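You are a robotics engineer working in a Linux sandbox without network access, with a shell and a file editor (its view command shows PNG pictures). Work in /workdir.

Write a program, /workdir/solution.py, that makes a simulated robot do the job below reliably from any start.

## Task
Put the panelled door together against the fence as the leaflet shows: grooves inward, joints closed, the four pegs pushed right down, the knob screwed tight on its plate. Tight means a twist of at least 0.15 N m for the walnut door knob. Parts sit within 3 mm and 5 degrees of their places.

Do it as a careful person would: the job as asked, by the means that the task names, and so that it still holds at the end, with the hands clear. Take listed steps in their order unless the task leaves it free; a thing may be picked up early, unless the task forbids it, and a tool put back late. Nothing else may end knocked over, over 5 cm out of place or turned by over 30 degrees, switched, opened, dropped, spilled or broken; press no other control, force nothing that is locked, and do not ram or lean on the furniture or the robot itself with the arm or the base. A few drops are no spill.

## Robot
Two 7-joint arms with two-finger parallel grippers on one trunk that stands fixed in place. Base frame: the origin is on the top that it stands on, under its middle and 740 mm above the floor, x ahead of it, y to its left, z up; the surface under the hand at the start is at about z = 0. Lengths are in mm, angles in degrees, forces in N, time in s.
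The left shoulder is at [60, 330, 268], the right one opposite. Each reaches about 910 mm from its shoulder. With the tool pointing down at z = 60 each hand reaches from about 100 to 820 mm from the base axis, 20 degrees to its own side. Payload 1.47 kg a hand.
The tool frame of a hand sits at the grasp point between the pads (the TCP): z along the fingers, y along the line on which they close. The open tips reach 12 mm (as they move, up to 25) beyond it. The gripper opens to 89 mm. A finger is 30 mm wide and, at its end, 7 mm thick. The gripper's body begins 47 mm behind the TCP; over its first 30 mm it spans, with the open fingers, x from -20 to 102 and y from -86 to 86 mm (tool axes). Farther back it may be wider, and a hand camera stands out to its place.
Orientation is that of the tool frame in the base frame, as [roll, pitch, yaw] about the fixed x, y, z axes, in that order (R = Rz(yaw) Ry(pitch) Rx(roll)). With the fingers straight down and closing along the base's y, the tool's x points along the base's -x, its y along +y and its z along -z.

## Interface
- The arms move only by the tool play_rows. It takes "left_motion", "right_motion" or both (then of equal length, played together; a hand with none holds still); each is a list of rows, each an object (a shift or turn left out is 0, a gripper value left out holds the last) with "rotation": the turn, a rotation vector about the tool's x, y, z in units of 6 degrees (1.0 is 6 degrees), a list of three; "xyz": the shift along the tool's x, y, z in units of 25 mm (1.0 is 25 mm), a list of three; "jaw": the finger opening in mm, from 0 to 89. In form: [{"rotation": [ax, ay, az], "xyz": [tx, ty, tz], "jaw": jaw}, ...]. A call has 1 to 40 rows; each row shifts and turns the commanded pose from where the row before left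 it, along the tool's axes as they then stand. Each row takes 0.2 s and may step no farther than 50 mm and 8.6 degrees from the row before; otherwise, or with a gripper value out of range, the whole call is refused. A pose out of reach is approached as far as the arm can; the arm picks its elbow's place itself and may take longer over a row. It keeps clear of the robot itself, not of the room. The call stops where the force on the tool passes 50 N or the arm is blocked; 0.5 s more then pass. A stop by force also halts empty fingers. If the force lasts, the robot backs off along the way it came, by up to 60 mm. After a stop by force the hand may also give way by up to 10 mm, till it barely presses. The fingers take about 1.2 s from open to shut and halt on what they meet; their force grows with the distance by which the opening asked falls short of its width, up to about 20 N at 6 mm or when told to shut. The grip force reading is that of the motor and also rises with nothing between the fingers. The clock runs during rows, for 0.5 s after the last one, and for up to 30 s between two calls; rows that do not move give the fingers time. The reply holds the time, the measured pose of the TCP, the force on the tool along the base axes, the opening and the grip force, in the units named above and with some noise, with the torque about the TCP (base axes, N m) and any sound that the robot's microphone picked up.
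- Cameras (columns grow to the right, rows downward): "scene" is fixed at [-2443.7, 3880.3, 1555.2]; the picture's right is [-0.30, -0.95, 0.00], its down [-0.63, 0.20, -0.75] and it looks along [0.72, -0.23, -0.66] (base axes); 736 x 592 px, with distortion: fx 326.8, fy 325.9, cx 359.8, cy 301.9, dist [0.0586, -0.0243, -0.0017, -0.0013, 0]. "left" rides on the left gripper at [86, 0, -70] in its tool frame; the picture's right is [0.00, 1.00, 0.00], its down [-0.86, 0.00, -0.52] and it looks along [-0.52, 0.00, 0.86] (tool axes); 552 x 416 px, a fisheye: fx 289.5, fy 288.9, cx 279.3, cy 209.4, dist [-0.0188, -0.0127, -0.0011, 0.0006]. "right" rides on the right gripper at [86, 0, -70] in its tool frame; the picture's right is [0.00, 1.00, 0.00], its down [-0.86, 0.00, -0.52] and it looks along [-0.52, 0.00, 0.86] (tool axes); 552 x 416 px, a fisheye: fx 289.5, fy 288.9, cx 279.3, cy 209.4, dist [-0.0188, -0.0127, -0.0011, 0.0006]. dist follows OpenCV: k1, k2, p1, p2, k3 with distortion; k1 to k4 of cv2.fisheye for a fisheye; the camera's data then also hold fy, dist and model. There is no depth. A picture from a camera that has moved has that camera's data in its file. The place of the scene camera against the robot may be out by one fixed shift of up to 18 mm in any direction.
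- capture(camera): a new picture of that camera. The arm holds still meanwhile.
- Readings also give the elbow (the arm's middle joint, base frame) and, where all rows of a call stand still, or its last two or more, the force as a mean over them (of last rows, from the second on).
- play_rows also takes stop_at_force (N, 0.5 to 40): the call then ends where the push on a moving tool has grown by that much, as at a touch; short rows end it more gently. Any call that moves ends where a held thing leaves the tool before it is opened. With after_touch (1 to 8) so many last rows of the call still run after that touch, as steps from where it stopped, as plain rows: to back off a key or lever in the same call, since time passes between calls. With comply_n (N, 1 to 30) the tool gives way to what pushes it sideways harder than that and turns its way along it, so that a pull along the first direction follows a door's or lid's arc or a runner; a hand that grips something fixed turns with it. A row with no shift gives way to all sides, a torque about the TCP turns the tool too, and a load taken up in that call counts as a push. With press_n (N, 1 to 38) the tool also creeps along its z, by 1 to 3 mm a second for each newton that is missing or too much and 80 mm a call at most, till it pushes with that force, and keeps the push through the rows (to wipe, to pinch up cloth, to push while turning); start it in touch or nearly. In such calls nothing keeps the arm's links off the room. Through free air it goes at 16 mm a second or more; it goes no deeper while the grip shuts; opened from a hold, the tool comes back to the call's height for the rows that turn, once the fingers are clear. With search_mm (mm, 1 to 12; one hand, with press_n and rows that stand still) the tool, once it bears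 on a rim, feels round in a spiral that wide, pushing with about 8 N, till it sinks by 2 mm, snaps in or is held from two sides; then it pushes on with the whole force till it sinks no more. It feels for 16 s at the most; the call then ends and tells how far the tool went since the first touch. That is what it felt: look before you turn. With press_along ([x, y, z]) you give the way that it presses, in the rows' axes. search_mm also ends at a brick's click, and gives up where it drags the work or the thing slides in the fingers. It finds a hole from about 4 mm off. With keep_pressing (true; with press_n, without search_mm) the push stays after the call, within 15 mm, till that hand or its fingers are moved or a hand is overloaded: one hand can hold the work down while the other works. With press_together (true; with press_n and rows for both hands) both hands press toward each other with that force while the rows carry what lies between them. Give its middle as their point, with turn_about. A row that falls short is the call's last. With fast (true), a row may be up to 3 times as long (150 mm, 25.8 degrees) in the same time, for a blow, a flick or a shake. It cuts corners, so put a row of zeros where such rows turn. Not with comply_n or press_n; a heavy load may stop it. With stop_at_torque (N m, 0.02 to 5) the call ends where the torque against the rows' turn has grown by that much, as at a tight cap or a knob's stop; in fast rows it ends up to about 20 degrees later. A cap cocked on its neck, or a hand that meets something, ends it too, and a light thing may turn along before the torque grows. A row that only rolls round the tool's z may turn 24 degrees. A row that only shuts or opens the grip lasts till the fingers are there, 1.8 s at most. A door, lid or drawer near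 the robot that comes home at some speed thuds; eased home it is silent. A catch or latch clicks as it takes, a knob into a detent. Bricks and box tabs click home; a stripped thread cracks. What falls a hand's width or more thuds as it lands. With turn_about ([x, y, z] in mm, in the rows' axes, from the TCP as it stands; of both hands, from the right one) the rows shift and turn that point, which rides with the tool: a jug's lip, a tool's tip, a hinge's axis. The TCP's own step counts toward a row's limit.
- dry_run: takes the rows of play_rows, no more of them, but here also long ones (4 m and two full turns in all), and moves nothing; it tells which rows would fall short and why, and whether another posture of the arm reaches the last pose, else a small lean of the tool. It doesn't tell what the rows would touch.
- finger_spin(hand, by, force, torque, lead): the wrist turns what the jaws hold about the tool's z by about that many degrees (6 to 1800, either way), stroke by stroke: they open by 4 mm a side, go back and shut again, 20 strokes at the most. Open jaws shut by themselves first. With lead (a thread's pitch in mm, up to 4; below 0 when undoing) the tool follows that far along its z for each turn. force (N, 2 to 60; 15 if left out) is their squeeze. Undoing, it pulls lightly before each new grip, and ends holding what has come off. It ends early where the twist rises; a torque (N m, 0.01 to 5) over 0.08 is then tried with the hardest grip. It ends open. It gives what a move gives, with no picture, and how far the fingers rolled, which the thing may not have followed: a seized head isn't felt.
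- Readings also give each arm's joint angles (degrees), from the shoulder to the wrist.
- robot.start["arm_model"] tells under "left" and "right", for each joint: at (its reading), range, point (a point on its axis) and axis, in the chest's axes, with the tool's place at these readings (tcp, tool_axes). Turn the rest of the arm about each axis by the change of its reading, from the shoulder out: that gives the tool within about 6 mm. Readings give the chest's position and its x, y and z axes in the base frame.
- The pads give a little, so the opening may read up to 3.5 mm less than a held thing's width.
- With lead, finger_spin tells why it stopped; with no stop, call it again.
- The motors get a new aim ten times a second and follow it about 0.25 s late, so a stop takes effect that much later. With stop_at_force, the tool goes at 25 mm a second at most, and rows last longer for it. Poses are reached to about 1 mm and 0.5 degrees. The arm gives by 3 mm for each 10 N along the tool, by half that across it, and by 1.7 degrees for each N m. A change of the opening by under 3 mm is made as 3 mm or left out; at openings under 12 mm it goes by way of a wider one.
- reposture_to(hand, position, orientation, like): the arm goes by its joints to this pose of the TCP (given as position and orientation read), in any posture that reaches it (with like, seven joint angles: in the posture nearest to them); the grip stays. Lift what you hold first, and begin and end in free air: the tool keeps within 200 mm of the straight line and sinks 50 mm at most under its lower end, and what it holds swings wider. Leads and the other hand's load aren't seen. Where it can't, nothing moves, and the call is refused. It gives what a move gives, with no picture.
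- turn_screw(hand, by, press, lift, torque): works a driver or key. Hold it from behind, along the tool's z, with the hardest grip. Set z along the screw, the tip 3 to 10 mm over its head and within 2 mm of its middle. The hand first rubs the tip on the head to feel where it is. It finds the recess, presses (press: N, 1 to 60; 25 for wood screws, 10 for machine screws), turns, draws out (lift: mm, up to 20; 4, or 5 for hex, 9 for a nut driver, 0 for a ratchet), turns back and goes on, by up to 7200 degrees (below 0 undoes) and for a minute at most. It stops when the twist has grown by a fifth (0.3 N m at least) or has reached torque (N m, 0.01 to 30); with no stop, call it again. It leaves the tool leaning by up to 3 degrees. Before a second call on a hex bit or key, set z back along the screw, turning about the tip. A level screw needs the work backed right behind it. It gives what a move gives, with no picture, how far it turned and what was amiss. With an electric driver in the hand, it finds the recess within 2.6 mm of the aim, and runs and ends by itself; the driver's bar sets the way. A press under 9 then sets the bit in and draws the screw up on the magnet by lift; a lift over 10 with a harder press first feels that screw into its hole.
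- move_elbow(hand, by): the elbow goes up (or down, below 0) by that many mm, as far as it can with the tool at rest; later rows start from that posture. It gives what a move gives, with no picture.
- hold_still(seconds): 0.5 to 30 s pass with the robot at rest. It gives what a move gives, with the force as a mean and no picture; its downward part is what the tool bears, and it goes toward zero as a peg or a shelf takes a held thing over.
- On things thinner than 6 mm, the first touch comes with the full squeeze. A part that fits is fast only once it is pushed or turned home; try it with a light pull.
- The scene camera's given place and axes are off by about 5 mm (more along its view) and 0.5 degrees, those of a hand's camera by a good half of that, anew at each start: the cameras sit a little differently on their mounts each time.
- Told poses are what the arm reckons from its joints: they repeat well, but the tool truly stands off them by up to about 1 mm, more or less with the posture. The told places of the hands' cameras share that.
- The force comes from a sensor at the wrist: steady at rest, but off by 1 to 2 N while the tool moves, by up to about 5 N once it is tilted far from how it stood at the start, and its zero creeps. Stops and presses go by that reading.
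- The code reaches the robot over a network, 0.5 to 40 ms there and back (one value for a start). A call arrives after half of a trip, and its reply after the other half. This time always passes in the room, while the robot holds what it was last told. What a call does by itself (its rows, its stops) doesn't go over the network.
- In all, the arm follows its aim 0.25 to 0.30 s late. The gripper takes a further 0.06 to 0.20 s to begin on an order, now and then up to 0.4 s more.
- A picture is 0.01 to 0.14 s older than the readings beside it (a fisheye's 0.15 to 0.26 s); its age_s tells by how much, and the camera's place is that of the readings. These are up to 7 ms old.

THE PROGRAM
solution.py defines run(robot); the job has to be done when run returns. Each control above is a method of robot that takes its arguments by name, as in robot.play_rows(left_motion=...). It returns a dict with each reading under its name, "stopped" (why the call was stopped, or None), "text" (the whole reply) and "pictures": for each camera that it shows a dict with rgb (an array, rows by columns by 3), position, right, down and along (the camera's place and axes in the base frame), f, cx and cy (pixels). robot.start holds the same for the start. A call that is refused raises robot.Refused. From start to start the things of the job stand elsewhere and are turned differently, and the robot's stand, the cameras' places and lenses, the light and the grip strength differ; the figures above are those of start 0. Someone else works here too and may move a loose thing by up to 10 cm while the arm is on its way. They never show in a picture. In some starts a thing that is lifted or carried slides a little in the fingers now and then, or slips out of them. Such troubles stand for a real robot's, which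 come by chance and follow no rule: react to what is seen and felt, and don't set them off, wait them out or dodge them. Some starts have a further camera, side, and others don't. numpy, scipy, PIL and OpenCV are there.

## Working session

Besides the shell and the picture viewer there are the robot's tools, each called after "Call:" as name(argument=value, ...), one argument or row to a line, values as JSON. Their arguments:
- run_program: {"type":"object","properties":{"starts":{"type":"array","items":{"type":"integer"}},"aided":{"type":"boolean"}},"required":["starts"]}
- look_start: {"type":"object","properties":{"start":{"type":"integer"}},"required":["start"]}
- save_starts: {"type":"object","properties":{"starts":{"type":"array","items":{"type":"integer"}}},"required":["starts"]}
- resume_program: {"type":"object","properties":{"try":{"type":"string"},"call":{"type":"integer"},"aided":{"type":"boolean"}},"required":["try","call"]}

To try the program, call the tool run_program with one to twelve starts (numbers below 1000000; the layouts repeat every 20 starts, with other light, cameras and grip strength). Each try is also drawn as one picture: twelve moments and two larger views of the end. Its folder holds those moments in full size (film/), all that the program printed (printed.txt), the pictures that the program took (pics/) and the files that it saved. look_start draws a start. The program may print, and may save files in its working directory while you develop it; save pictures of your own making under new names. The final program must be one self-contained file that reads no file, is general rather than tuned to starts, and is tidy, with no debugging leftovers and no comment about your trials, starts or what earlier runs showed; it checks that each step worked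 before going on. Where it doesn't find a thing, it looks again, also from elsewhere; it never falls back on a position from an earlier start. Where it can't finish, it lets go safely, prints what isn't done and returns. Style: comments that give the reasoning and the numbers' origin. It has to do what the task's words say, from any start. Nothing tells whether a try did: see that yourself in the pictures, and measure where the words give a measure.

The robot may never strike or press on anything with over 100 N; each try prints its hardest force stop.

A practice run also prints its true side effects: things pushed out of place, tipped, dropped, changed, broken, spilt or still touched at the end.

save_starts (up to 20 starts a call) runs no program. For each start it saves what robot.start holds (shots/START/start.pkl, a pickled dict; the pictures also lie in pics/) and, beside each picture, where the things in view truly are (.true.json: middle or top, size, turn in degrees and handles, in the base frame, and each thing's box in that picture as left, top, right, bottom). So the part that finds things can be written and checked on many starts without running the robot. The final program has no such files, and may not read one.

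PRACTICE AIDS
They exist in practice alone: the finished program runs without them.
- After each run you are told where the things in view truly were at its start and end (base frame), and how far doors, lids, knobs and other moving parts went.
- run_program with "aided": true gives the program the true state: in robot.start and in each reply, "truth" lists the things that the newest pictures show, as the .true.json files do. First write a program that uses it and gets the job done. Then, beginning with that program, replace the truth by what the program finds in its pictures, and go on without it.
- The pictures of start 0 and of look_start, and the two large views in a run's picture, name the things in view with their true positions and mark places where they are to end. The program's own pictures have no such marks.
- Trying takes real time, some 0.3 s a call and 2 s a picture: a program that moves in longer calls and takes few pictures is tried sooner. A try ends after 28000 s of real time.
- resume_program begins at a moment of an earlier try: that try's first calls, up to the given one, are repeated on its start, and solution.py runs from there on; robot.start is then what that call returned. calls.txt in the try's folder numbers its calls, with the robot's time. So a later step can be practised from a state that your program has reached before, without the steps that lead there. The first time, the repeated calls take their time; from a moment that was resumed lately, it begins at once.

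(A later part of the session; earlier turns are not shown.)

```bash
cd /workdir && wc -l src/*.py && cat src/g_door.py
```

```text
   305 src/a_shapes.py
   211 src/b_view.py
   159 src/c_table.py
   126 src/d_arm.py
   349 src/e_bench.py
   322 src/f_handling.py
   457 src/g_door.py
  1929 total
# --------------------------------------------------------------------------
# The door, in the leaflet's order
# --------------------------------------------------------------------------

# Places in the fence's axes. They follow from the parts' sizes: stiles 36 wide, rails
# 108 between the shoulders, and three equal openings of 46 between the rails.
PLACES = [("hinge stile", (-18, 0, 90)), ("end rail", (-90, 113, 180)), ("panel", (-90, 72, 0)),
          ("narrow rail", (-90, 36, 0)), ("panel", (-90, 0, 0)), ("narrow rail", (-90, -36, 0)),
          ("panel", (-90, -72, 0)), ("end rail", (-90, -113, 0)), ("knob stile", (-162, 0, -90))]
# The hole farthest from the block comes first, while there is a choice of pegs to reach it with.
PEGS = [(stile, hole) for stile in (0, 8) for hole in PEG_HOLES]
STEPS = [kind for kind, _ in PLACES] + ["peg"] * len(PEGS) + ["plate", "knob"]

END_RAILS, KNOB_STILE = (1, 7), 8
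# Each push closes up the 2 mm of play between the inner parts toward +y. The frame
# is set off the other way by a third of that, so that no part ends far from its place.
OFF_CENTRE = -0.6
REVERSIBLE = ("panel", "narrow rail")  # the same either way round

# Where each is laid down, from its place: clear of its joint (tenons are 26 long, the fence's
# arms 30) and with room for a finger beside it, or behind a tenon.
LAID = [(-38, 0), (-34, 0)] + [(-14, -29)] * 5 + [(-34, -22), (-46, 0)]
STILE_SHORT = -18.0  # how far a stile can go in with a finger still in front of it
# A rail is led by its rear tenon, as the panel leaves no room for a finger beside its body.
BY_TENON, TENON_TIP = Hold(24, 3, ()), 79.5
# Where to try a hole, along and across the pads. It takes a thing from 0.8 mm off; the
# pads centre the thing across, so only along them can it be far out.
PECKS = [(0, 0), (1.2, 0), (-1.2, 0), (0.6, 1.1), (-0.6, -1.1), (-0.6, 1.1), (0.6, -1.1),
         (2.5, 0), (-2.5, 0), (3.8, 0), (-3.8, 0)]
PITCH = 1.0  # the knob goes down its 6.5 mm of thread in six turns
TWIST = 0.22  # N m: the 0.15 asked for, and a margin for the wrist's sensor
ATTEMPTS = 8  # for each step


class Door(Handling):
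    @property
    def end_rails(self):
        return [self.built[number] for number in END_RAILS]

    def free_end(self, rail):
        """The tip of an end rail's rear tenon, in the fence's axes."""
        tips = [relative(self.fence, compose(rail.pose, [x, 0, 0]))[:2] for x in (-TENON_TIP, TENON_TIP)]
        return min(tips, key=tuple)

    def frame(self, number):
        """The axes in which a part has its place: the fence's, but shifted to the parts that it has
        to meet. Those are measured in the same picture as it is, so that the arm's errors cancel."""
        if number == 0:
            return compose(self.fence, [0, OFF_CENTRE, 0])
        if number == KNOB_STILE:
            shift = np.mean([self.free_end(rail) for rail in self.end_rails], axis=0) + [90 + TENON_TIP, 0]
        else:
            shift = relative(self.fence, self.built[0].pose)[:2] - PLACES[0][1][:2]
        return compose(self.fence, [*shift, 0])

    def place(self, number, dx=0.0, dy=0.0):
        return compose(self.frame(number), np.add(PLACES[number][1], [dx, dy, 0]))

    def misplacement(self, number, part, period=180):
        """How far the part is from its place, in the fence's axes."""
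        dx, dy, turn = relative(self.frame(number), part.pose) - PLACES[number][1]
        return dx, dy, wrap(turn, period)

    @staticmethod
    def swing(dy, turn):
        """How far aside such a misplacement puts the tip of an end rail's rear tenon."""
        return dy - TENON_TIP * math.radians(turn)

    def lies_ready(self, number, part):
        """Whether the part is where it gets laid down, or further in, and the right way round."""
        dx, dy, turn = self.misplacement(number, part, 180 if part.kind in REVERSIBLE else 360)
        return (part.groove_known and abs(turn) < 7
                and LAID[number][0] - 12 < dx < 4 and LAID[number][1] - 12 < dy < 8)

    def choose(self, number):
        """Of equal parts: one on the site, else the nearest one that can be gripped."""
        site = Thing("site", self.fence)
        return min(self.loose_ones(PLACES[number][0]), key=lambda thing: (
            not self.lies_ready(number, thing), not site.heights(thing.to_base(thing.underside)).any(),
            not self.grips(thing, self.room(1, thing)), apart(thing.pose, self.fence)))

    def make_room(self, part, laid, home):
        """Moves off the site what lies where the part and the fingers round it will be."""
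        for thing in list(self.loose):
            outline = thing.to_base(thing.underside)
            if thing is not part and (laid.heights(outline, 40).any() or home.heights(outline, 15).any()):
                self.bring(thing, [], Thing("site", self.fence))

    def find_groove(self, rail):
        """An end rail's groove shows as a dark band, but only from well to the side."""
        darkness = {}
        for side in (1, -1):
            # The camera 140 mm to the side and as high, looking across the rail or along it.
            poses = [hand_pose(compose(compose(rail.pose, [along, 140 * side, 90 * side + turn]), [-86, 0, 180]), 72)
                     for turn in (0, 30, -30, 60, -60) for along in (0, 40, -40)]
            for arm, pose in itertools.islice(self.reachable(poses, OPEN, self.by_turn()), 1):
                self.travel(arm, pose, OPEN)
                view = self.measure(arm, rail)
                face = rail.to_base(lattice([0], [18 * side], [0]) + lattice(np.arange(-45, 46, 2), [0], [15, 10, 3]))
                red = view.colours(face)[:, 0].reshape(-1, 3)
                seen = np.isfinite(red).all(1) & (cast(self.things, view.eye, face[2::3] - view.eye)[0] > 0.98)
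                if seen.sum() > 8:
                    upper, middle, lower = np.median(red[seen], axis=0)
                    darkness[side] = 1 - 2 * middle / (upper + lower)
            if abs(darkness.get(side, 0.1) - 0.1) > 0.07:
                break
        if darkness.get(1, 0.1) < darkness.get(-1, 0.1):
            rail.pose[2] += 180
        rail.groove_known = bool(darkness)

    def examine(self, thing, others, arms):
        """Measures things on the site in one picture from above."""
        middle = relative(self.fence, thing.pose)
        poses = [hand_pose(compose(self.fence, [min(middle[0] + 25, -70) + x, middle[1] + y, 180]), 95)
                 for x in (0, 30) for y in (0, 40)]
        for arm, pose in itertools.islice(self.reachable(poses, 60, arms), 1):
            self.travel(arm, pose, 60)
            return self.measure(arm, thing, others)
        raise Retry(f"no hand can look at the {thing.kind}")

    def inspect(self, number, part, arms):
        """Measures the part along with those that it has to meet, and returns its misplacement."""
        others = self.end_rails if number == KNOB_STILE else self.built[:min(number, 2)] or [self.fixed["fence"]]
        self.examine(part, others, arms)
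        return self.misplacement(number, part)

    def staged(self, number, part, dx, dy):
        """The part as it would lie at (dx, dy) from its place, the same end first as now."""
        pose = self.place(number, dx, dy)
        return part.at([*pose[:2], part.pose[2] + wrap(pose[2] - part.pose[2], 180)])

    def leading_grip(self, number, part):
        """The grip and hold with which the part can be slid all the way to its joint."""
        hold, offset = HOLDS[part.kind], 0.0
        if number in END_RAILS:
            hold, offset = BY_TENON, -math.copysign(TENON_TIP, math.cos(math.radians(part.pose[2] - self.fence[2])))
        ends = [self.staged(number, part, dx, LAID[number][1])
                for dx in (LAID[number][0], STILE_SHORT * ("stile" in part.kind))]
        # Near a shoulder the hand has to lean; past 24 degrees its camera would come down on the door.
        grips = [Grip(arm, offset, turn, lean) for arm in self.arms for turn in (0, 180) for lean in range(-24, 25, 6)]
        for grip in sorted(grips, key=lambda g: (abs(g.lean), g.arm is not self.working,
                                                 abs(g.arm.roll(grip_pose(part, g))))):
            poses = [grip_pose(end, grip, hold) for end in ends]
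            if all(grip.arm.reaches(pose) and self.clear_of_tall(hold.width + 4, pose) for pose in poses):
                return grip, hold
        raise Retry(f"no hand can slide the {part.kind}")

    def glide(self, number, part, grip, hold, dx, dy, force):
        """Slides the held part on the table toward (dx, dy) from its place. Returns the dx reached."""
        goal = raised(grip_pose(self.staged(number, part, dx, dy), grip, hold), -0.3)
        if hold is BY_TENON:
            goal[2] = grip.arm.pose[2]  # pressed down behind its body, a rail rears up at the front
        self.follow(grip.arm, [goal], step=2, touch=force, rest=2)
        return dx + relative(self.fence, grip.arm.measured())[0] - relative(self.fence, goal)[0]

    def slide(self, number, part, grip, hold, dx, dy):
        self.glide(number, part, self.seize(part, grip, hold), hold, dx, dy, 10)
        part.z = 0.0
        self.release(grip.arm, 6)

    def enter(self, number, part, grip, hold):
        """Leads a stile or an end rail into its joint, which has 2 to 3 mm of play. Where it
        catches, it is drawn back and tried 1 mm aside. Returns whether it went in."""
        rail, (dx, dy, turn) = number in END_RAILS, self.misplacement(number, part)
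        # Hand and camera disagree by up to 2 mm, so a rail that is in already is led against its last miss.
        aside = np.clip(part.led - self.swing(dy, turn), -3, 3) if rail and dx > STILE_SHORT else 0.0
        grip = self.seize(part, grip, hold, 7)
        if dy < -5:
            self.glide(number, part, grip, hold, -30, dy / 2, 10)
        for attempt in range(6):
            if attempt or dx < STILE_SHORT:
                self.glide(number, part, grip, hold, -30 if rail else -34, aside, 10)
            if attempt and rail:
                for opening in (hold.width + 7, 0):  # the catch may have tipped it in the pads: let it lie flat
                    grip.arm.set_jaw(opening)
            free = grip.arm.read("torque")[2]
            dx = self.glide(number, part, grip, hold, *((4, aside, 8) if rail else (STILE_SHORT, aside, 4.5)))
            torque = grip.arm.read("torque")[2] - free  # a stile's caught end makes 0.12 N m at 1 N
            entered = dx > STILE_SHORT - 1.2 and (rail or abs(torque) < 0.12)
            if entered:
                break
            # A tenon meets the groove's solid end at dx = -25.5, and its bottom at -20.5.
            too_far_out = number == 0 or (dx < -22) == rail
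            aside -= (1 if too_far_out else -1) * np.sign(PLACES[number][1][1] if rail else round(torque, 1))
        else:
            self.glide(number, part, grip, hold, LAID[number][0], 0, 10)
        part.z, part.led = 0.0, aside
        self.release(grip.arm, 3)
        return entered

    def shove(self, part, heading, back, distance, force, spread):
        """Pushes the part on by `distance` at most, at its face `back` mm behind its middle."""
        contact = compose([*part.pose[:2], self.fence[2] + heading], [-back, 0, 0])
        part.pose[:2] += self.push(contact, distance, force, spread) * turn_z(contact[2])[:2, 0]
        part.pose[2] += wrap(self.fence[2] - part.pose[2], 90)

    def rides_on_stile(self, rail):
        """A tenon on top of the stile looks much like one inside it, but lifts the rail's middle
        by 6 mm. The fingers stop 3 mm over a rail that lies flat, and so do not shift it."""
        return self.press_top(rail.at(rail.pose, 5), 5) > 0

    def advance(self, number, part):
        """Looks at the part and does the next thing that it needs. False once it is home."""
        grip, hold = self.leading_grip(number, part)
        dx, dy, turn = self.inspect(number, part, [grip.arm, *self.arms])
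        if "stile" in part.kind:
            if dx > -1.5 and abs(turn) < 0.6:
                return False
            if number == KNOB_STILE and dx < LAID[number][0] + 3 and self.true_rails():
                self.inspect(number, part, [grip.arm, *self.arms])
            if dx > STILE_SHORT - 1.5 or self.enter(number, part, grip, hold):
                self.shove(part, 0, 18, 6 - self.misplacement(number, part)[0], 12, 70)
        elif number in END_RAILS:
            if dx > STILE_SHORT and self.rides_on_stile(part):
                self.slide(number, part, grip, hold, LAID[number][0], 0)
            elif dx > -1.2 and abs(self.swing(dy, turn)) < 1.2:
                return False
            else:
                self.enter(number, part, grip, hold)
        elif dx < -1.5 and dy > -25:  # no room for a finger beside it
            self.shove(part, 0, 58.5, -dx, 10, 0 if part.kind == "narrow rail" else 30)
        elif dy < -1.2 or abs(turn) > 1.5:
            if dx < -1.5:
                self.slide(number, part, grip, hold, 0, dy)
            self.shove(part, 90, hold.width / 2, -self.misplacement(number, part)[1], 10, 50)
        else:
            return False
        return True

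    def true_rails(self):
        """The end rails can swing by 2 degrees in their mortises, 5 mm at the free tenons. If
        these are not as far apart as the knob stile's mortises, sets them anew and says so."""
        left, right = (self.free_end(self.built[rail])[1] - PLACES[rail][1][1] for rail in END_RAILS)
        for rail in END_RAILS if abs(left - right) > 1.8 else ():
            self.settle(rail, self.built[rail])
        return abs(left - right) > 1.8

    def settle(self, number, part):
        if all(self.advance(number, part) for _ in range(5)):
            raise Retry(f"the {part.kind} does not go home")

    def fit(self, number):
        part, laid = self.choose(number), self.place(number, *LAID[number])
        self.make_room(part, part.at(laid), part.at(self.place(number)))
        for _ in range(3):
            if not part.groove_known:
                self.find_groove(part)  # if no camera gets to see it here, one will on the site
            if self.lies_ready(number, part):
                self.settle(number, part)
                return self.done(part)
            turns = (0,) if part.groove_known and part.kind not in REVERSIBLE else (0, 180)
            self.bring(part, [part.at(laid + [0, 0, turn]) for turn in turns])
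        raise Retry(f"the {part.kind} does not come to lie by its place")

    # ---- pegs, plate and knob

    def seats(self, thing, target, spot, z):
        """The thing as it is to stand at height z on a spot of the target, turned every way."""
        return [thing.at([*target.to_base([*spot, 0])[:2], yaw], z) for yaw in range(0, 360, 30)]

    def hold_over(self, thing, seats):
        grip, goal = self.fetch(thing, seats)
        # From this height the camera sees the thing's foot and its seat, one clear of the other.
        self.travel(grip.arm, raised(grip_pose(goal, grip), 38))
        return grip.arm

    def aim(self, arm, target, spot, z):
        """The pose that stands the held thing on its seat, from a picture that shows both."""
        self.check_hold(arm, self.held)
        self.measure(arm, target, [self.held])
        return arm.pose + [*(self.seats(self.held, target, spot, z)[0].origin - self.held.origin), 0, 0, 0]

    def thread(self, arm, target, spot, z, rim):
        """Lowers the held thing to height z past a rim at height `rim`. If it lands on the
        rim it is lifted and tried a little aside: to feel round would drag the door along."""
        thing, home = self.held, self.aim(arm, target, spot, z)
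        for along, across in PECKS:
            aim = home + [*turn_z(home[3]) @ [along, across, 0], 0, 0, 0]
            self.follow(arm, [raised(aim, rim - z + 12)], step=10, rest=1)
            if not self.follow(arm, [raised(aim, rim - z - 5)], step=1.5, touch=4):
                # 2 mm too deep, the arm's give makes 7 N.
                self.follow(arm, [raised(aim, -2)], step=2, touch=15)
                thing.z = z
                return self.release(arm)
            if thing.z > rim + 1.5:
                # An early touch: it has slid down in the fingers, which also misled the aim.
                thing.z = rim
                self.follow(arm, [raised(arm.pose, 38 + z - rim)], step=10, rest=2)
                home = self.aim(arm, target, spot, z)
            else:
                self.follow(arm, [raised(arm.pose, 12)], step=10)
                self.check_hold(arm, thing)
        raise Retry(f"the {thing.kind} does not go in")

    def press_top(self, thing, force):
        """Presses on the thing with the shut fingers, and returns how much too high it stands."""
        for arm, pose in itertools.islice(self.reachable([hand_pose([*thing.pose[:2], yaw], thing.top + tip_depth(0))
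                                                          for yaw in self.working.pose[3] + np.arange(0, 360, 30)],
                                                         0, self.by_turn(), thing), 1):
            self.travel(arm, raised(pose, 25), 0)
            arm.move(raised(pose, -1 - force / 5), step=2, touch=force, rest=2)
            excess = arm.measured()[2] - pose[2]
            self.follow(arm, [raised(pose, 25)], step=25, rest=2)
            return excess
        raise Retry(f"no hand reaches the {thing.kind}")

    def done(self, thing):
        self.loose.remove(thing)
        self.built.append(thing)

    def peg(self, stile, spot):
        hole, pegs = Thing("hole", compose(stile.pose, [*spot, 0]), THICK), self.upright_ones("peg")
        peg = min(pegs, key=lambda peg: apart(peg.pose, hole.pose))
        if apart(peg.pose, hole.pose) > 5:
            # The one with most grips that also serve at the hole.
            room, seats = self.room(1), self.seats(peg, hole, (0, 0), 0.0)
            onward = {grip for seat in seats for grip in self.grips(seat, room)}
            peg = max(pegs, key=lambda peg: len(onward.intersection(self.grips(peg, self.room(1, peg)))))
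            self.thread(self.hold_over(peg, seats), hole, (0, 0), 0.0, THICK)
        # Right down, it stands on the table. If it does not get there, the joint is not shut.
        peg.z = 0.0
        excess = self.press_top(peg, 25)
        if excess > 2:
            self.square_up()
        if abs(excess) > 2:
            raise Retry("the peg is not right down")
        self.done(peg)

    def plate(self):
        plate, stile = self.loose_ones("plate")[0], self.built[KNOB_STILE]
        if plate.kind == "plate (tipped)":
            # It stays on its rim only within 9 degrees of upright: put down aslant in the open, it lies flat.
            grip, spot = self.fetch(plate, [], Thing("site", self.fence))
            self.lay(plate, grip._replace(lean=20), spot)
            raise Retry("the plate was tipped")
        if apart(plate.pose, stile.to_base([*STUD, 0])) > 3:
            arm = self.hold_over(plate, self.seats(plate, stile, STUD, THICK))
            self.thread(arm, stile, STUD, THICK, STUD_TOP)
            self.measure(arm, plate, [stile])
        if apart(plate.pose, stile.to_base([*STUD, 0])) > 3:
            raise Retry("the plate is not on the stud")
        self.done(plate)

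    def screw(self, arm):
        """Turns the knob between the fingers, and returns whether the twist was reached."""
        self.carrying = None  # on its thread, it would lift the door with it
        for _ in range(5):
            arm.reading = self.robot.finger_spin(hand=arm.side, by=1800, lead=PITCH, torque=TWIST)
            if arm.reading["stopped"]:
                break
        arm.pose, tight = arm.measured(), "torque" in (arm.reading["stopped"] or "")
        self.release(arm, 0)
        return tight

    def knob(self):
        knob, plate = self.upright_ones("knob")[0], self.built[-1]
        if apart(knob.pose, plate.pose) > 5:
            arm = self.hold_over(knob, self.seats(knob, plate, (0, 0), plate.top))
            for _ in range(2):
                home = self.aim(arm, plate, (0, 0), plate.top)
                self.follow(arm, [raised(home, 20)], step=10, rest=1)
                self.follow(arm, [raised(home, 2)], step=1.2, touch=4)
                if knob.z < STUD_TOP + 2:
                    break
                knob.z = STUD_TOP  # an early touch: it has slid down in the fingers
                self.follow(arm, [raised(arm.pose, 32)], step=10, rest=2)
        for _ in range(3):
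            if not self.held:
                grips = self.grips(knob, self.room(1, knob))
                if not grips:
                    break
                arm = self.seize(knob, min(grips, key=lambda grip: self.effort(knob, grip, knob))).arm
            knob.z = plate.top
            tight, excess = self.screw(arm), self.press_top(knob, 10)
            if excess < -2:
                raise Retry("the knob has come off the stud")
            if tight and excess < 1.5:
                return self.done(knob)
            knob.z += excess
        raise Retry("the knob is not tight")

    def square_up(self):
        """Screwing may have shifted or racked the door: centres its stiles, and closes it up against the fence."""
        stile = self.built[KNOB_STILE]
        for attempt in range(5):
            self.examine(self.fixed["fence"], self.end_rails, self.by_turn())  # as this arm sees it
            self.inspect(KNOB_STILE, stile, self.by_turn())
            dx, aside, turn = relative(self.frame(0), stile.pose) - PLACES[KNOB_STILE][1]
            # The hinge stile has no free rim left, but the rails lie midway between the stiles.
            hinge_aside = sum(relative(self.frame(0), rail.pose)[1] for rail in self.end_rails) - aside
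            # Hand and camera may never agree to 1.2 mm, so each attempt allows more.
            centred = max(abs(aside), abs(hinge_aside)) < 0.8 + 0.4 * attempt
            if attempt and centred and dx > -2.5 and abs(wrap(turn)) < 0.8:
                return
            # The fingers push on the door's edge, just clear of the fence's arm and at the knob stile's end.
            for x, off in ((-62, hinge_aside), (-162, aside)):
                if abs(off) > 1.2:
                    side = np.sign(off)
                    self.push(compose(self.frame(0), [x, 131 * side + off, -90 * side]), abs(off), 15, 14)
            self.shove(stile, 0, 18, 6 - dx, 12, 70)
        raise Retry("the door does not lie square against the fence")

    # ---- the whole job

    def step(self):
        number = len(self.built)
        if number < len(PLACES):
            self.fit(number)
        elif STEPS[number] == "peg":
            stile, hole = PEGS[number - len(PLACES)]
            self.peg(self.built[stile], hole)
        elif STEPS[number] == "plate":
            self.plate()
        else:
            self.knob()

    def build(self):
        self.get_up()
        troubles = Counter()
        while troubles[len(self.built)] < ATTEMPTS:
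            try:
                survey = self.survey()
                if not self.calibrated:
                    self.calibrate(survey)
                for board in [thing for thing in self.loose if thing.z == ASKEW][:1]:
                    self.sweep(board)
                    raise Retry(f"the {board.kind} lay askew")
                while len(self.built) < len(STEPS):
                    self.step()
                return self.square_up()
            except (Retry, self.robot.Refused) as trouble:
                print(f"Looking again: {trouble}.")
                troubles[len(self.built)] += 1
                if not isinstance(trouble, Slip):
                    self.failed.append((self.working, self.working.goal))
                self.clear_hand()
        raise GiveUp("too much went wrong")

    def clear_hand(self):
        try:
            self.let_go()
        except (Retry, self.robot.Refused) as trouble:
            print(f"While letting go: {trouble}.")


def run(robot):
    door = Door(robot)
    try:
        door.build()
        print("The door is together.")
    except (GiveUp, Retry, robot.Refused) as trouble:
        print(f"Stopped: {trouble}. Not done: {', '.join(STEPS[len(door.built):] or ['squaring up'])}.")
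        door.clear_hand()
    try:
        door.rise(door.working)
    except (Retry, robot.Refused) as trouble:
        print(f"The hand stays low: {trouble}.")
```

```bash
cd /workdir && ls -t runs | head -20; cat dev/ed.py; cat src/e_bench.py
```

```text
051_start145
050_start147
050_start145
050_start151
050_start144
050_start141
050_start146
050_start140
050_start148
050_start149
050_start143
050_start142
050_start150
049_start139
048_start139
047_start120
046_start137
046_start135
046_start130
046_start138
def edit(path,*pairs):
    s=open('/workdir/src/'+path).read()
    for a,b in zip(pairs[::2],pairs[1::2]):
        if isinstance(a,tuple):
            assert s.count(a[0])==1,(path,a[0],s.count(a[0])); i=s.index(a[0]); j=s.index(a[1],i+1) if a[1] else len(s); s=s[:i]+b+s[j:]
        else:
            assert s.count(a)==1,(path,a,s.count(a)); s=s.replace(a,b)
    open('/workdir/src/'+path,'w').write(s)
# --------------------------------------------------------------------------
# The bench: what is known of the table, and how to look at it and get about on it
# --------------------------------------------------------------------------

HOVER = 50.0  # fingertips this high clear all parts, the pegs in their block (42) included
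OVERVIEW_Z, PARKED_Z = 320.0, 430.0  # both over the leaflet
# Viewpoints [x, y, yaw] in the fence's axes that between them see every corner.
OVERVIEW = {"right": [(-50, -440, 190), (-30, -440, 280), (-50, 0, 180), (-120, -140, 100)],
            "left": [(-50, 290, 180), (-20, 340, 70)]}
PARTS = {"hinge stile": 1, "knob stile": 1, "end rail": 2, "narrow rail": 2, "panel": 3,
         "peg": 4, "plate": 1, "knob": 1}
SURVEY_REACHES = (6, 4, 3, 2)  # pixels; an outline gives a pose to about 3 mm and 2 degrees
FORMS = {"peg": ["peg (lying)", "peg"], "knob": ["knob (lying)", "knob"]}  # as they show from above


class Bench:
    def __init__(self, robot):
        self.robot = robot
        self.arms = self.right, self.left = Arm(robot, "right"), Arm(robot, "left")
        self.fixed, self.built, self.loose = {}, [], []
        self.clutter = self.table = self.working = None
        self.held = self.carrying = None  # the thing in the fingers, and the grip once it is lifted
        self.calibrated = False
        self.failed = []  # (arm, pose) where something went wrong

    @property
    def things(self):
        return [*self.fixed.values(), *self.built, *self.loose]

    @property
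    def fence(self):
        return self.fixed["fence"].pose

    def loose_ones(self, kind):
        return [thing for thing in self.loose if thing.part == kind]

    def room(self, margin, without=None):
        return Room(self.clutter, [thing for thing in self.things if thing is not without], margin)

    # ---- getting about

    @staticmethod
    def station(arm, outward, z):
        """A pose 340 mm from the shoulder, turned by `outward` degrees to the arm's own side."""
        bearing = outward * np.sign(arm.shoulder[1])
        return arm.unwound(hand_pose(compose([*arm.shoulder[:2], bearing], [340, 0, 180]), z))

    def fly(self, arm, pose, jaw=None):
        """A straight move above everything on the table."""
        if arm.move(pose, jaw=jaw, rest=2):
            raise Retry("the arm was stopped in the air")

    def rise(self, arm):
        if arm.pose[2] < OVERVIEW_Z - 5:
            self.travel(arm, self.station(arm, -15, OVERVIEW_Z))

    def park(self, arm):
        self.rise(arm)
        self.fly(arm, self.station(arm, 15, PARKED_Z))

    def get_up(self):
        for arm in self.arms:
            self.fly(arm, raised(arm.pose, OVERVIEW_Z - arm.pose[2]))
        self.park(self.left)

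    def use(self, arm):
        """One arm works at a time; the other waits high up on its own side."""
        if self.working is not arm:
            if self.working:
                self.park(self.working)
            self.working = arm

    def by_turn(self):
        """Both arms, the one at work first."""
        return sorted(self.arms, key=lambda arm: arm is not self.working)

    def routes(self, arm, goal):
        """Ways to the goal, the low and short ones first: a thing that slips should not fall far."""
        start, shoulder = arm.pose, arm.shoulder[:2]
        levels = [(raised(start, z - start[2]), raised(goal, z - goal[2]))
                  for z in min(start[2], goal[2]) + np.array([0, 20, 65, 150, 270])]
        for a, b in levels:
            yield [a, b, goal]
            for radius in (380, 310, 480):
                # Draw in (or out) along the line from the shoulder, swing round there, and go on.
                c, d = (np.array([*(shoulder + radius * unit(p[:2] - shoulder)), *p[2:]]) for p in (a, b))
                middle = (c + d) / 2
                middle[:2] = shoulder + radius * unit(middle[:2] - shoulder)
                yield from ([a, middle, b, goal], [a, c, middle, d, b, goal])
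        # Round the leaflet, by any point at which the hand can turn, and rise or sink.
        points = sorted(lattice(np.arange(200, 601, 80), np.arange(-560, 561, 80)),
                        key=lambda point: apart(point, start) + apart(point, goal))
        for (a, b), point in itertools.product([(start, goal), *levels[1:3]], points[:50]):
            yield [a, np.array([*point, *a[2:]]), np.array([*point, *b[2:]]), b, goal]

    def travel(self, arm, goal, jaw=None):
        """Takes the hand, and what it holds, to the goal clear of everything."""
        self.use(arm)
        if arm.pose[2] > OVERVIEW_Z + 5:
            self.fly(arm, self.station(arm, -15, OVERVIEW_Z))
        arm.goal = goal = arm.unwound(goal)
        points = hand_points(arm.read("opening") if jaw is None else jaw)
        if self.held:
            points = np.vstack([points, (self.held.to_base(self.held.underside) - arm.pose[:3]) @ hand_axes(arm.pose)])
        slack = next((s for s in (7, 15, 30) if arm.reaches(arm.pose, s)), 60)  # a stop may have left it past the edge
        for margin in (6, 0):
            room = self.room(margin, self.held)
            for route in self.routes(arm, goal) if room.passes(points, [goal]) else ():
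                path = between(route)  # the first leg is upright, so only its end can meet anything
                if all(arm.reaches(pose, slack) for pose in path[::2]) and room.passes(points, path):
                    return self.follow(arm, route, jaw=jaw, rest=2)
        raise Retry("no clear way for the hand")

    def follow(self, arm, route, **options):
        """Moves, and keeps account of where the held thing goes."""
        before = arm.pose
        stopped = arm.move(*route, **options)
        if self.held:
            self.held.pose = compose(arm.pose[[0, 1, 3]], relative(before[[0, 1, 3]], self.held.pose))
            self.held.z += arm.pose[2] - before[2]
        if stopped and "left the tool" in stopped:
            raise Slip(f"the {self.held.kind} has slipped out" if self.held else stopped)
        if stopped and not options.get("touch"):
            raise Retry(f"the move was stopped: {stopped}")
        return stopped

    def promising(self, arm, pose):
        """Whether the arm reaches the pose, and has not run into trouble there before."""
        return arm.reaches(pose) and not any(
            arm is hand and np.abs(pose - failed)[[0, 1, 3]].max() < 8 for hand, failed in self.failed)

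    def reachable(self, poses, opening, arms, without=None):
        """The (arm, pose) pairs, of these poses, at which a hand can be and has room."""
        room, points = self.room(3, without), hand_points(opening)
        for arm, pose in itertools.product(arms, poses):
            if self.promising(arm, arm.unwound(pose)) and room.passes(points, [pose]):
                yield arm, arm.unwound(pose)

    # ---- looking

    def survey(self):
        """Finds all things anew, from more places for as long as one is missing."""
        views, earlier, missing = [], self.loose, ["fence"]
        for attempt, shift in enumerate(([0, 0, 0], [-50, 60, -40], [-30, -50, 40])):
            views += self.overview(np.array(shift))
            if "fence" not in self.fixed:
                continue
            survey = Survey(views)
            self.identify(survey)
            if self.calibrated:
                if attempt:
                    self.find_askew(survey, earlier)
                self.find_fallen(survey)
            missing = ([kind for kind in PARTS if self.lacking(kind) > 0]
                       + [kind for kind in ("peg block", "plate stand") if kind not in self.fixed])
            if not missing:
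                return survey
        raise GiveUp("cannot find: " + ", ".join(missing))

    def overview(self, shift):
        def view_from(arm, flat):
            self.use(arm)
            self.rise(arm)
            pose = hand_pose(flat, OVERVIEW_Z)
            roll = arm.roll(pose)
            pose[3] += roll - np.clip(roll, 5 - ROLL_RANGE, ROLL_RANGE - 5)
            self.fly(arm, pose, OPEN)
            return arm.look()

        # The first view, of the middle of the table, shows the fence; the others go by it.
        views = [view_from(self.right, shift + [400, -170, 180])]
        if "fence" not in self.fixed:
            self.fixed.update((t.kind, t) for t in Survey(views).find("fence", 1, [], range(-12, 13, 2)))
        if "fence" in self.fixed:
            for arm in self.arms:
                views += [view_from(arm, compose(self.fence, shift + flat)) for flat in OVERVIEW[arm.side]]
        return views

    def lacking(self, kind):
        return PARTS[kind] - [thing.part for thing in self.built + self.loose].count(kind)

    def confirmed(self, views, things, least=0.6):
        return fitted(views, things, [*self.things, *things], SURVEY_REACHES, least)

    def identify(self, survey):
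        """Brings the list of things up to date, as far as they lie the right way up."""
        # What was known is looked for at its last place first: there it may touch its neighbours.
        shifted = [n for n, part in enumerate(self.built) if part.is_board and survey.misses(part)]
        views, kept = survey.views, min(shifted, default=len(self.built))
        earlier, self.built, self.loose = self.loose + self.built[kept:], self.built[:kept], []
        self.loose = self.confirmed(views, [t for t in earlier if t.part not in ("peg", "plate") and t.z != ASKEW])

        # Large outlines first, because the smaller ones would also fit into them.
        if "leaflet" not in self.fixed:
            self.fixed.update((t.kind, t) for t in survey.find_leaflet(self.fixed["fence"]))
        found = survey.find("hinge stile", self.lacking("hinge stile") + self.lacking("knob stile"), self.things)
        for kind in ("end rail", "narrow rail", "panel"):
            found += survey.find(kind, self.lacking(kind), self.things + found)
        for kind in ("peg block", "plate stand"):
            if kind not in self.fixed:
                self.fixed.update((kind, t) for t in survey.find(kind, 1, self.things + found, range(-45, 45, 3)))
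        if self.calibrated:
            found = self.confirmed(views, found, least=0.76)  # one that lies aslant scores up to 0.7
        else:
            found += survey.find("knob", self.lacking("knob"), self.things + found)
            anchors = [thing for thing in self.fixed.values() if thing.kind != "leaflet"]
            found = fitted(views, found, self.things + found, SURVEY_REACHES,
                           anchors=anchors, cameras=[arm.camera_error for arm in self.arms])
        for thing in found:
            thing = self.tell_stile(views, thing) if thing.kind == "hinge stile" else thing
            # A tongue in its groove overlaps by 4.5 mm; what overlaps by more lies on top.
            on_another = self.calibrated and np.mean(height_map(self.things, 0)[cells_at(thing.core(7))] > 0) > 0.03
            if self.lacking(thing.kind) and not on_another:
                self.loose.append(thing)

        plates = [thing for thing in earlier if thing.kind == "plate"]
        if "plate stand" in self.fixed:
            plates.append(Thing("plate", self.fixed["plate stand"].pose, 10.0))
        for plate in plates:
            # The empty stand has rims much like the plate's, but scores 0 for brass, against 0.9.
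            if self.lacking("plate") and self.looks_like(views, "brass", plate, lattice([-6, 6], [-6, 6], [4.5])) > 0.5:
                self.loose += self.confirmed(views, [plate])
        pegs = [thing for thing in earlier if thing.kind == "peg"]
        if "peg block" in self.fixed:
            pegs += [Thing("peg", compose(self.fixed["peg block"].pose, [*seat, 0]), 4.0) for seat in PEG_SEATS]
        for peg in pegs:
            known = any(thing.kind == "peg" and apart(thing.pose, peg.pose) < 8 for thing in self.things)
            if self.lacking("peg") and not known and self.shows_peg(views, peg):
                self.loose.append(peg)
        self.clutter = survey.clutter(self.things)

    def find_askew(self, survey, earlier):
        """Looks for boards that have fallen on something. What they cover is hard to make
        out, and is taken to be where it was unless the table shows there."""
        kinds = [kind for kind in PARTS if Thing(kind, [0, 0, 0]).is_board]
        for thing in earlier:
            if (thing.is_board and thing.z != ASKEW and self.lacking(thing.kind) and sum(map(self.lacking, kinds)) > 1
                    and not survey.misses(thing) and all(apart(thing.pose, t.pose) > 25 for t in self.things)):
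                self.loose.append(thing)
        for kind in kinds:
            self.loose += itertools.islice(survey.strays([kind], self.things, self.table), self.lacking(kind))
        self.clutter = survey.clutter(self.things)

    def find_fallen(self, survey):
        """Looks closely at the twelve likeliest places for each small thing that is missing."""
        for kind in ("plate", "knob", "peg"):
            strays = itertools.islice(survey.strays(FORMS.get(kind, [kind]), self.things, self.table), 12)
            while self.lacking(kind) and (stray := next(strays, None)):
                if kind not in FORMS:
                    self.loose += self.confirmed(survey.views, [stray])
                elif found := self.look_down(stray, FORMS[kind]):
                    if found.kind != "peg" or self.shows_peg(survey.views, found):
                        self.loose.append(found)
        if self.lacking("plate"):
            # It may lean on something or stand on its rim. Nothing else that large is brass but the hinges.
            no_hinge = height_map([thing for thing in self.things if thing.kind == "hinge stile"], 8) == 0
            self.loose += itertools.islice(survey.strays(["plate (tipped)"], self.things, self.table * no_hinge), 1)
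        self.clutter = survey.clutter(self.things)

    def look_down(self, thing, forms):
        """Makes out a small thing, and which way up it is, with a camera straight
        above it. Returns it in one of the `forms`, or None."""
        yaws = sorted(range(0, 360, 30), key=lambda yaw: abs(wrap(yaw - self.working.pose[3])))
        poses = [hand_pose(compose([*thing.pose[:2], yaw], [CAMERA_MOUNT[0], 0, 0]), z)
                 for z in (150, OVERVIEW_Z) for yaw in yaws]
        ways = sorted(self.reachable(poses, OPEN, self.by_turn()), key=lambda way: way[1][2])
        if not ways:
            return None
        arm, pose = ways[0]
        self.travel(arm, pose)
        view, near = arm.look(), np.linalg.norm(GRID - thing.pose[:2], axis=-1) < 25
        found = next(Survey([view]).strays(forms, [t for t in self.things if t is not thing], near), None)
        if found and found.kind == "knob" and self.shows_thread(view, found):
            found.become("knob (upturned)")
        return found

    @staticmethod
    def shows_thread(view, knob):
        """The hole in the knob's foot is half as bright as the wood round it."""
        middle, around = (view.colours(knob.to_base(lattice(spaced(-r, r, 1), spaced(-r, r, 1), [27])))[:, 0]
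                          for r in (3, 7))
        return np.percentile(middle, 15) < 0.75 * np.median(around)

    def looks_like(self, views, stuff, thing, points):
        """How much points on a thing look like that stuff, over all views that show them."""
        values = np.array([view.likeness(STUFF[stuff], thing.to_base(points)) for view in views])
        return float(np.nansum(values) / max(np.isfinite(values).sum(), 1))

    @staticmethod
    def shows_peg(views, peg):
        """A standing peg is brown, and darker (red under 80) than the wood behind it (over 130)."""
        colours = np.vstack([view.colours(peg.to_base(lattice([0], [0], spaced(24, 36, 2)))) for view in views])
        red, _, blue = colours[np.isfinite(colours[:, 0])].T
        return np.sum((red < 105) & (red > blue)) >= 0.5 * len(red)

    def tell_stile(self, views, stile):
        """The peg holes lie toward the groove, and the hinges on the far side of the hinge stile.
        Bare cherry scores over 0.8, and hinges under 0.3."""
        holes = np.array([(x, y + 1, THICK) for x, y in PEG_HOLES])
        if self.looks_like(views, "cherry", stile, holes) > self.looks_like(views, "cherry", stile, holes * [1, -1, 1]):
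            stile.pose[2] += 180
        hinges = lattice([-80, -70, -60, 60, 70, 80], [-12.5], [THICK])
        return Thing("knob stile", stile.pose) if self.looks_like(views, "cherry", stile, hinges) > 0.55 else stile

    def calibrate(self, survey):
        """Notes where there is table ahead of the shoulders. Close views with the
        hand turned three ways then tell a camera's shift from its tilt."""
        low, views = [thing for thing in self.things if thing.kind != "leaflet"], list(survey.views)
        table = (survey.see_through(0) > 0.5) | (height_map(low, 14) > 0)
        self.table = cv2.erode(np.uint8(table & (GRID[..., 0] > self.right.shoulder[0])), blob(6))
        for arm, anchor in ((self.left, self.fixed["peg block"].pose - [35, 0, 0]),
                            (self.right, compose(self.fence, [-110, 0, 0]))):
            for roll in (-110, 0, 110):
                pose = hand_pose([*anchor[:2], arm.bearing(anchor) + 180 - roll], 130)
                for _, pose in self.reachable([pose], OPEN, [arm]):
                    self.travel(arm, pose)
                    views.append(arm.look())
        free = [thing for thing in low if thing.kind not in ("peg", "plate")]
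        refine(views, free, self.things, (4, 3, 2), [arm.camera_error for arm in self.arms])
        self.calibrated = True

    def measure(self, arm, thing, others=()):
        """Takes a picture and corrects the thing's pose, and the others' if they show.
        If the thing is not made out, seeks its rims farther off, then from higher up."""
        scene = self.things if thing in self.things else [*self.things, thing]
        for higher in (0, 30):
            if higher:
                self.follow(arm, [raised(arm.pose, higher)], rest=2)
            view, sought = arm.look(), [thing, *others]
            for reaches in ((7, 4, 3), (24, 12, 6, 3, 3)):
                seen = fitted([view], sought, scene, reaches)
                sought = [each for each in sought if each not in seen]
            if thing not in sought:
                return view
        raise Retry(f"the {thing.kind} is not where it was")

    def locate(self, arm, thing):
        """Measures a thing that is about to be taken or has been laid down, even a fallen one."""
        if thing.kind == thing.part:
            self.measure(arm, thing)
            return
        found = self.look_down(thing, [thing.kind])  # it has no sharp rims
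        if not found:
            raise Retry(f"the {thing.part} is not where it was")
        thing.pose[:2] = found.pose[:2]
        if not thing.round:
            thing.pose[2] += wrap(found.pose[2] - thing.pose[2], 360 if thing.part == "knob" else 180)
```

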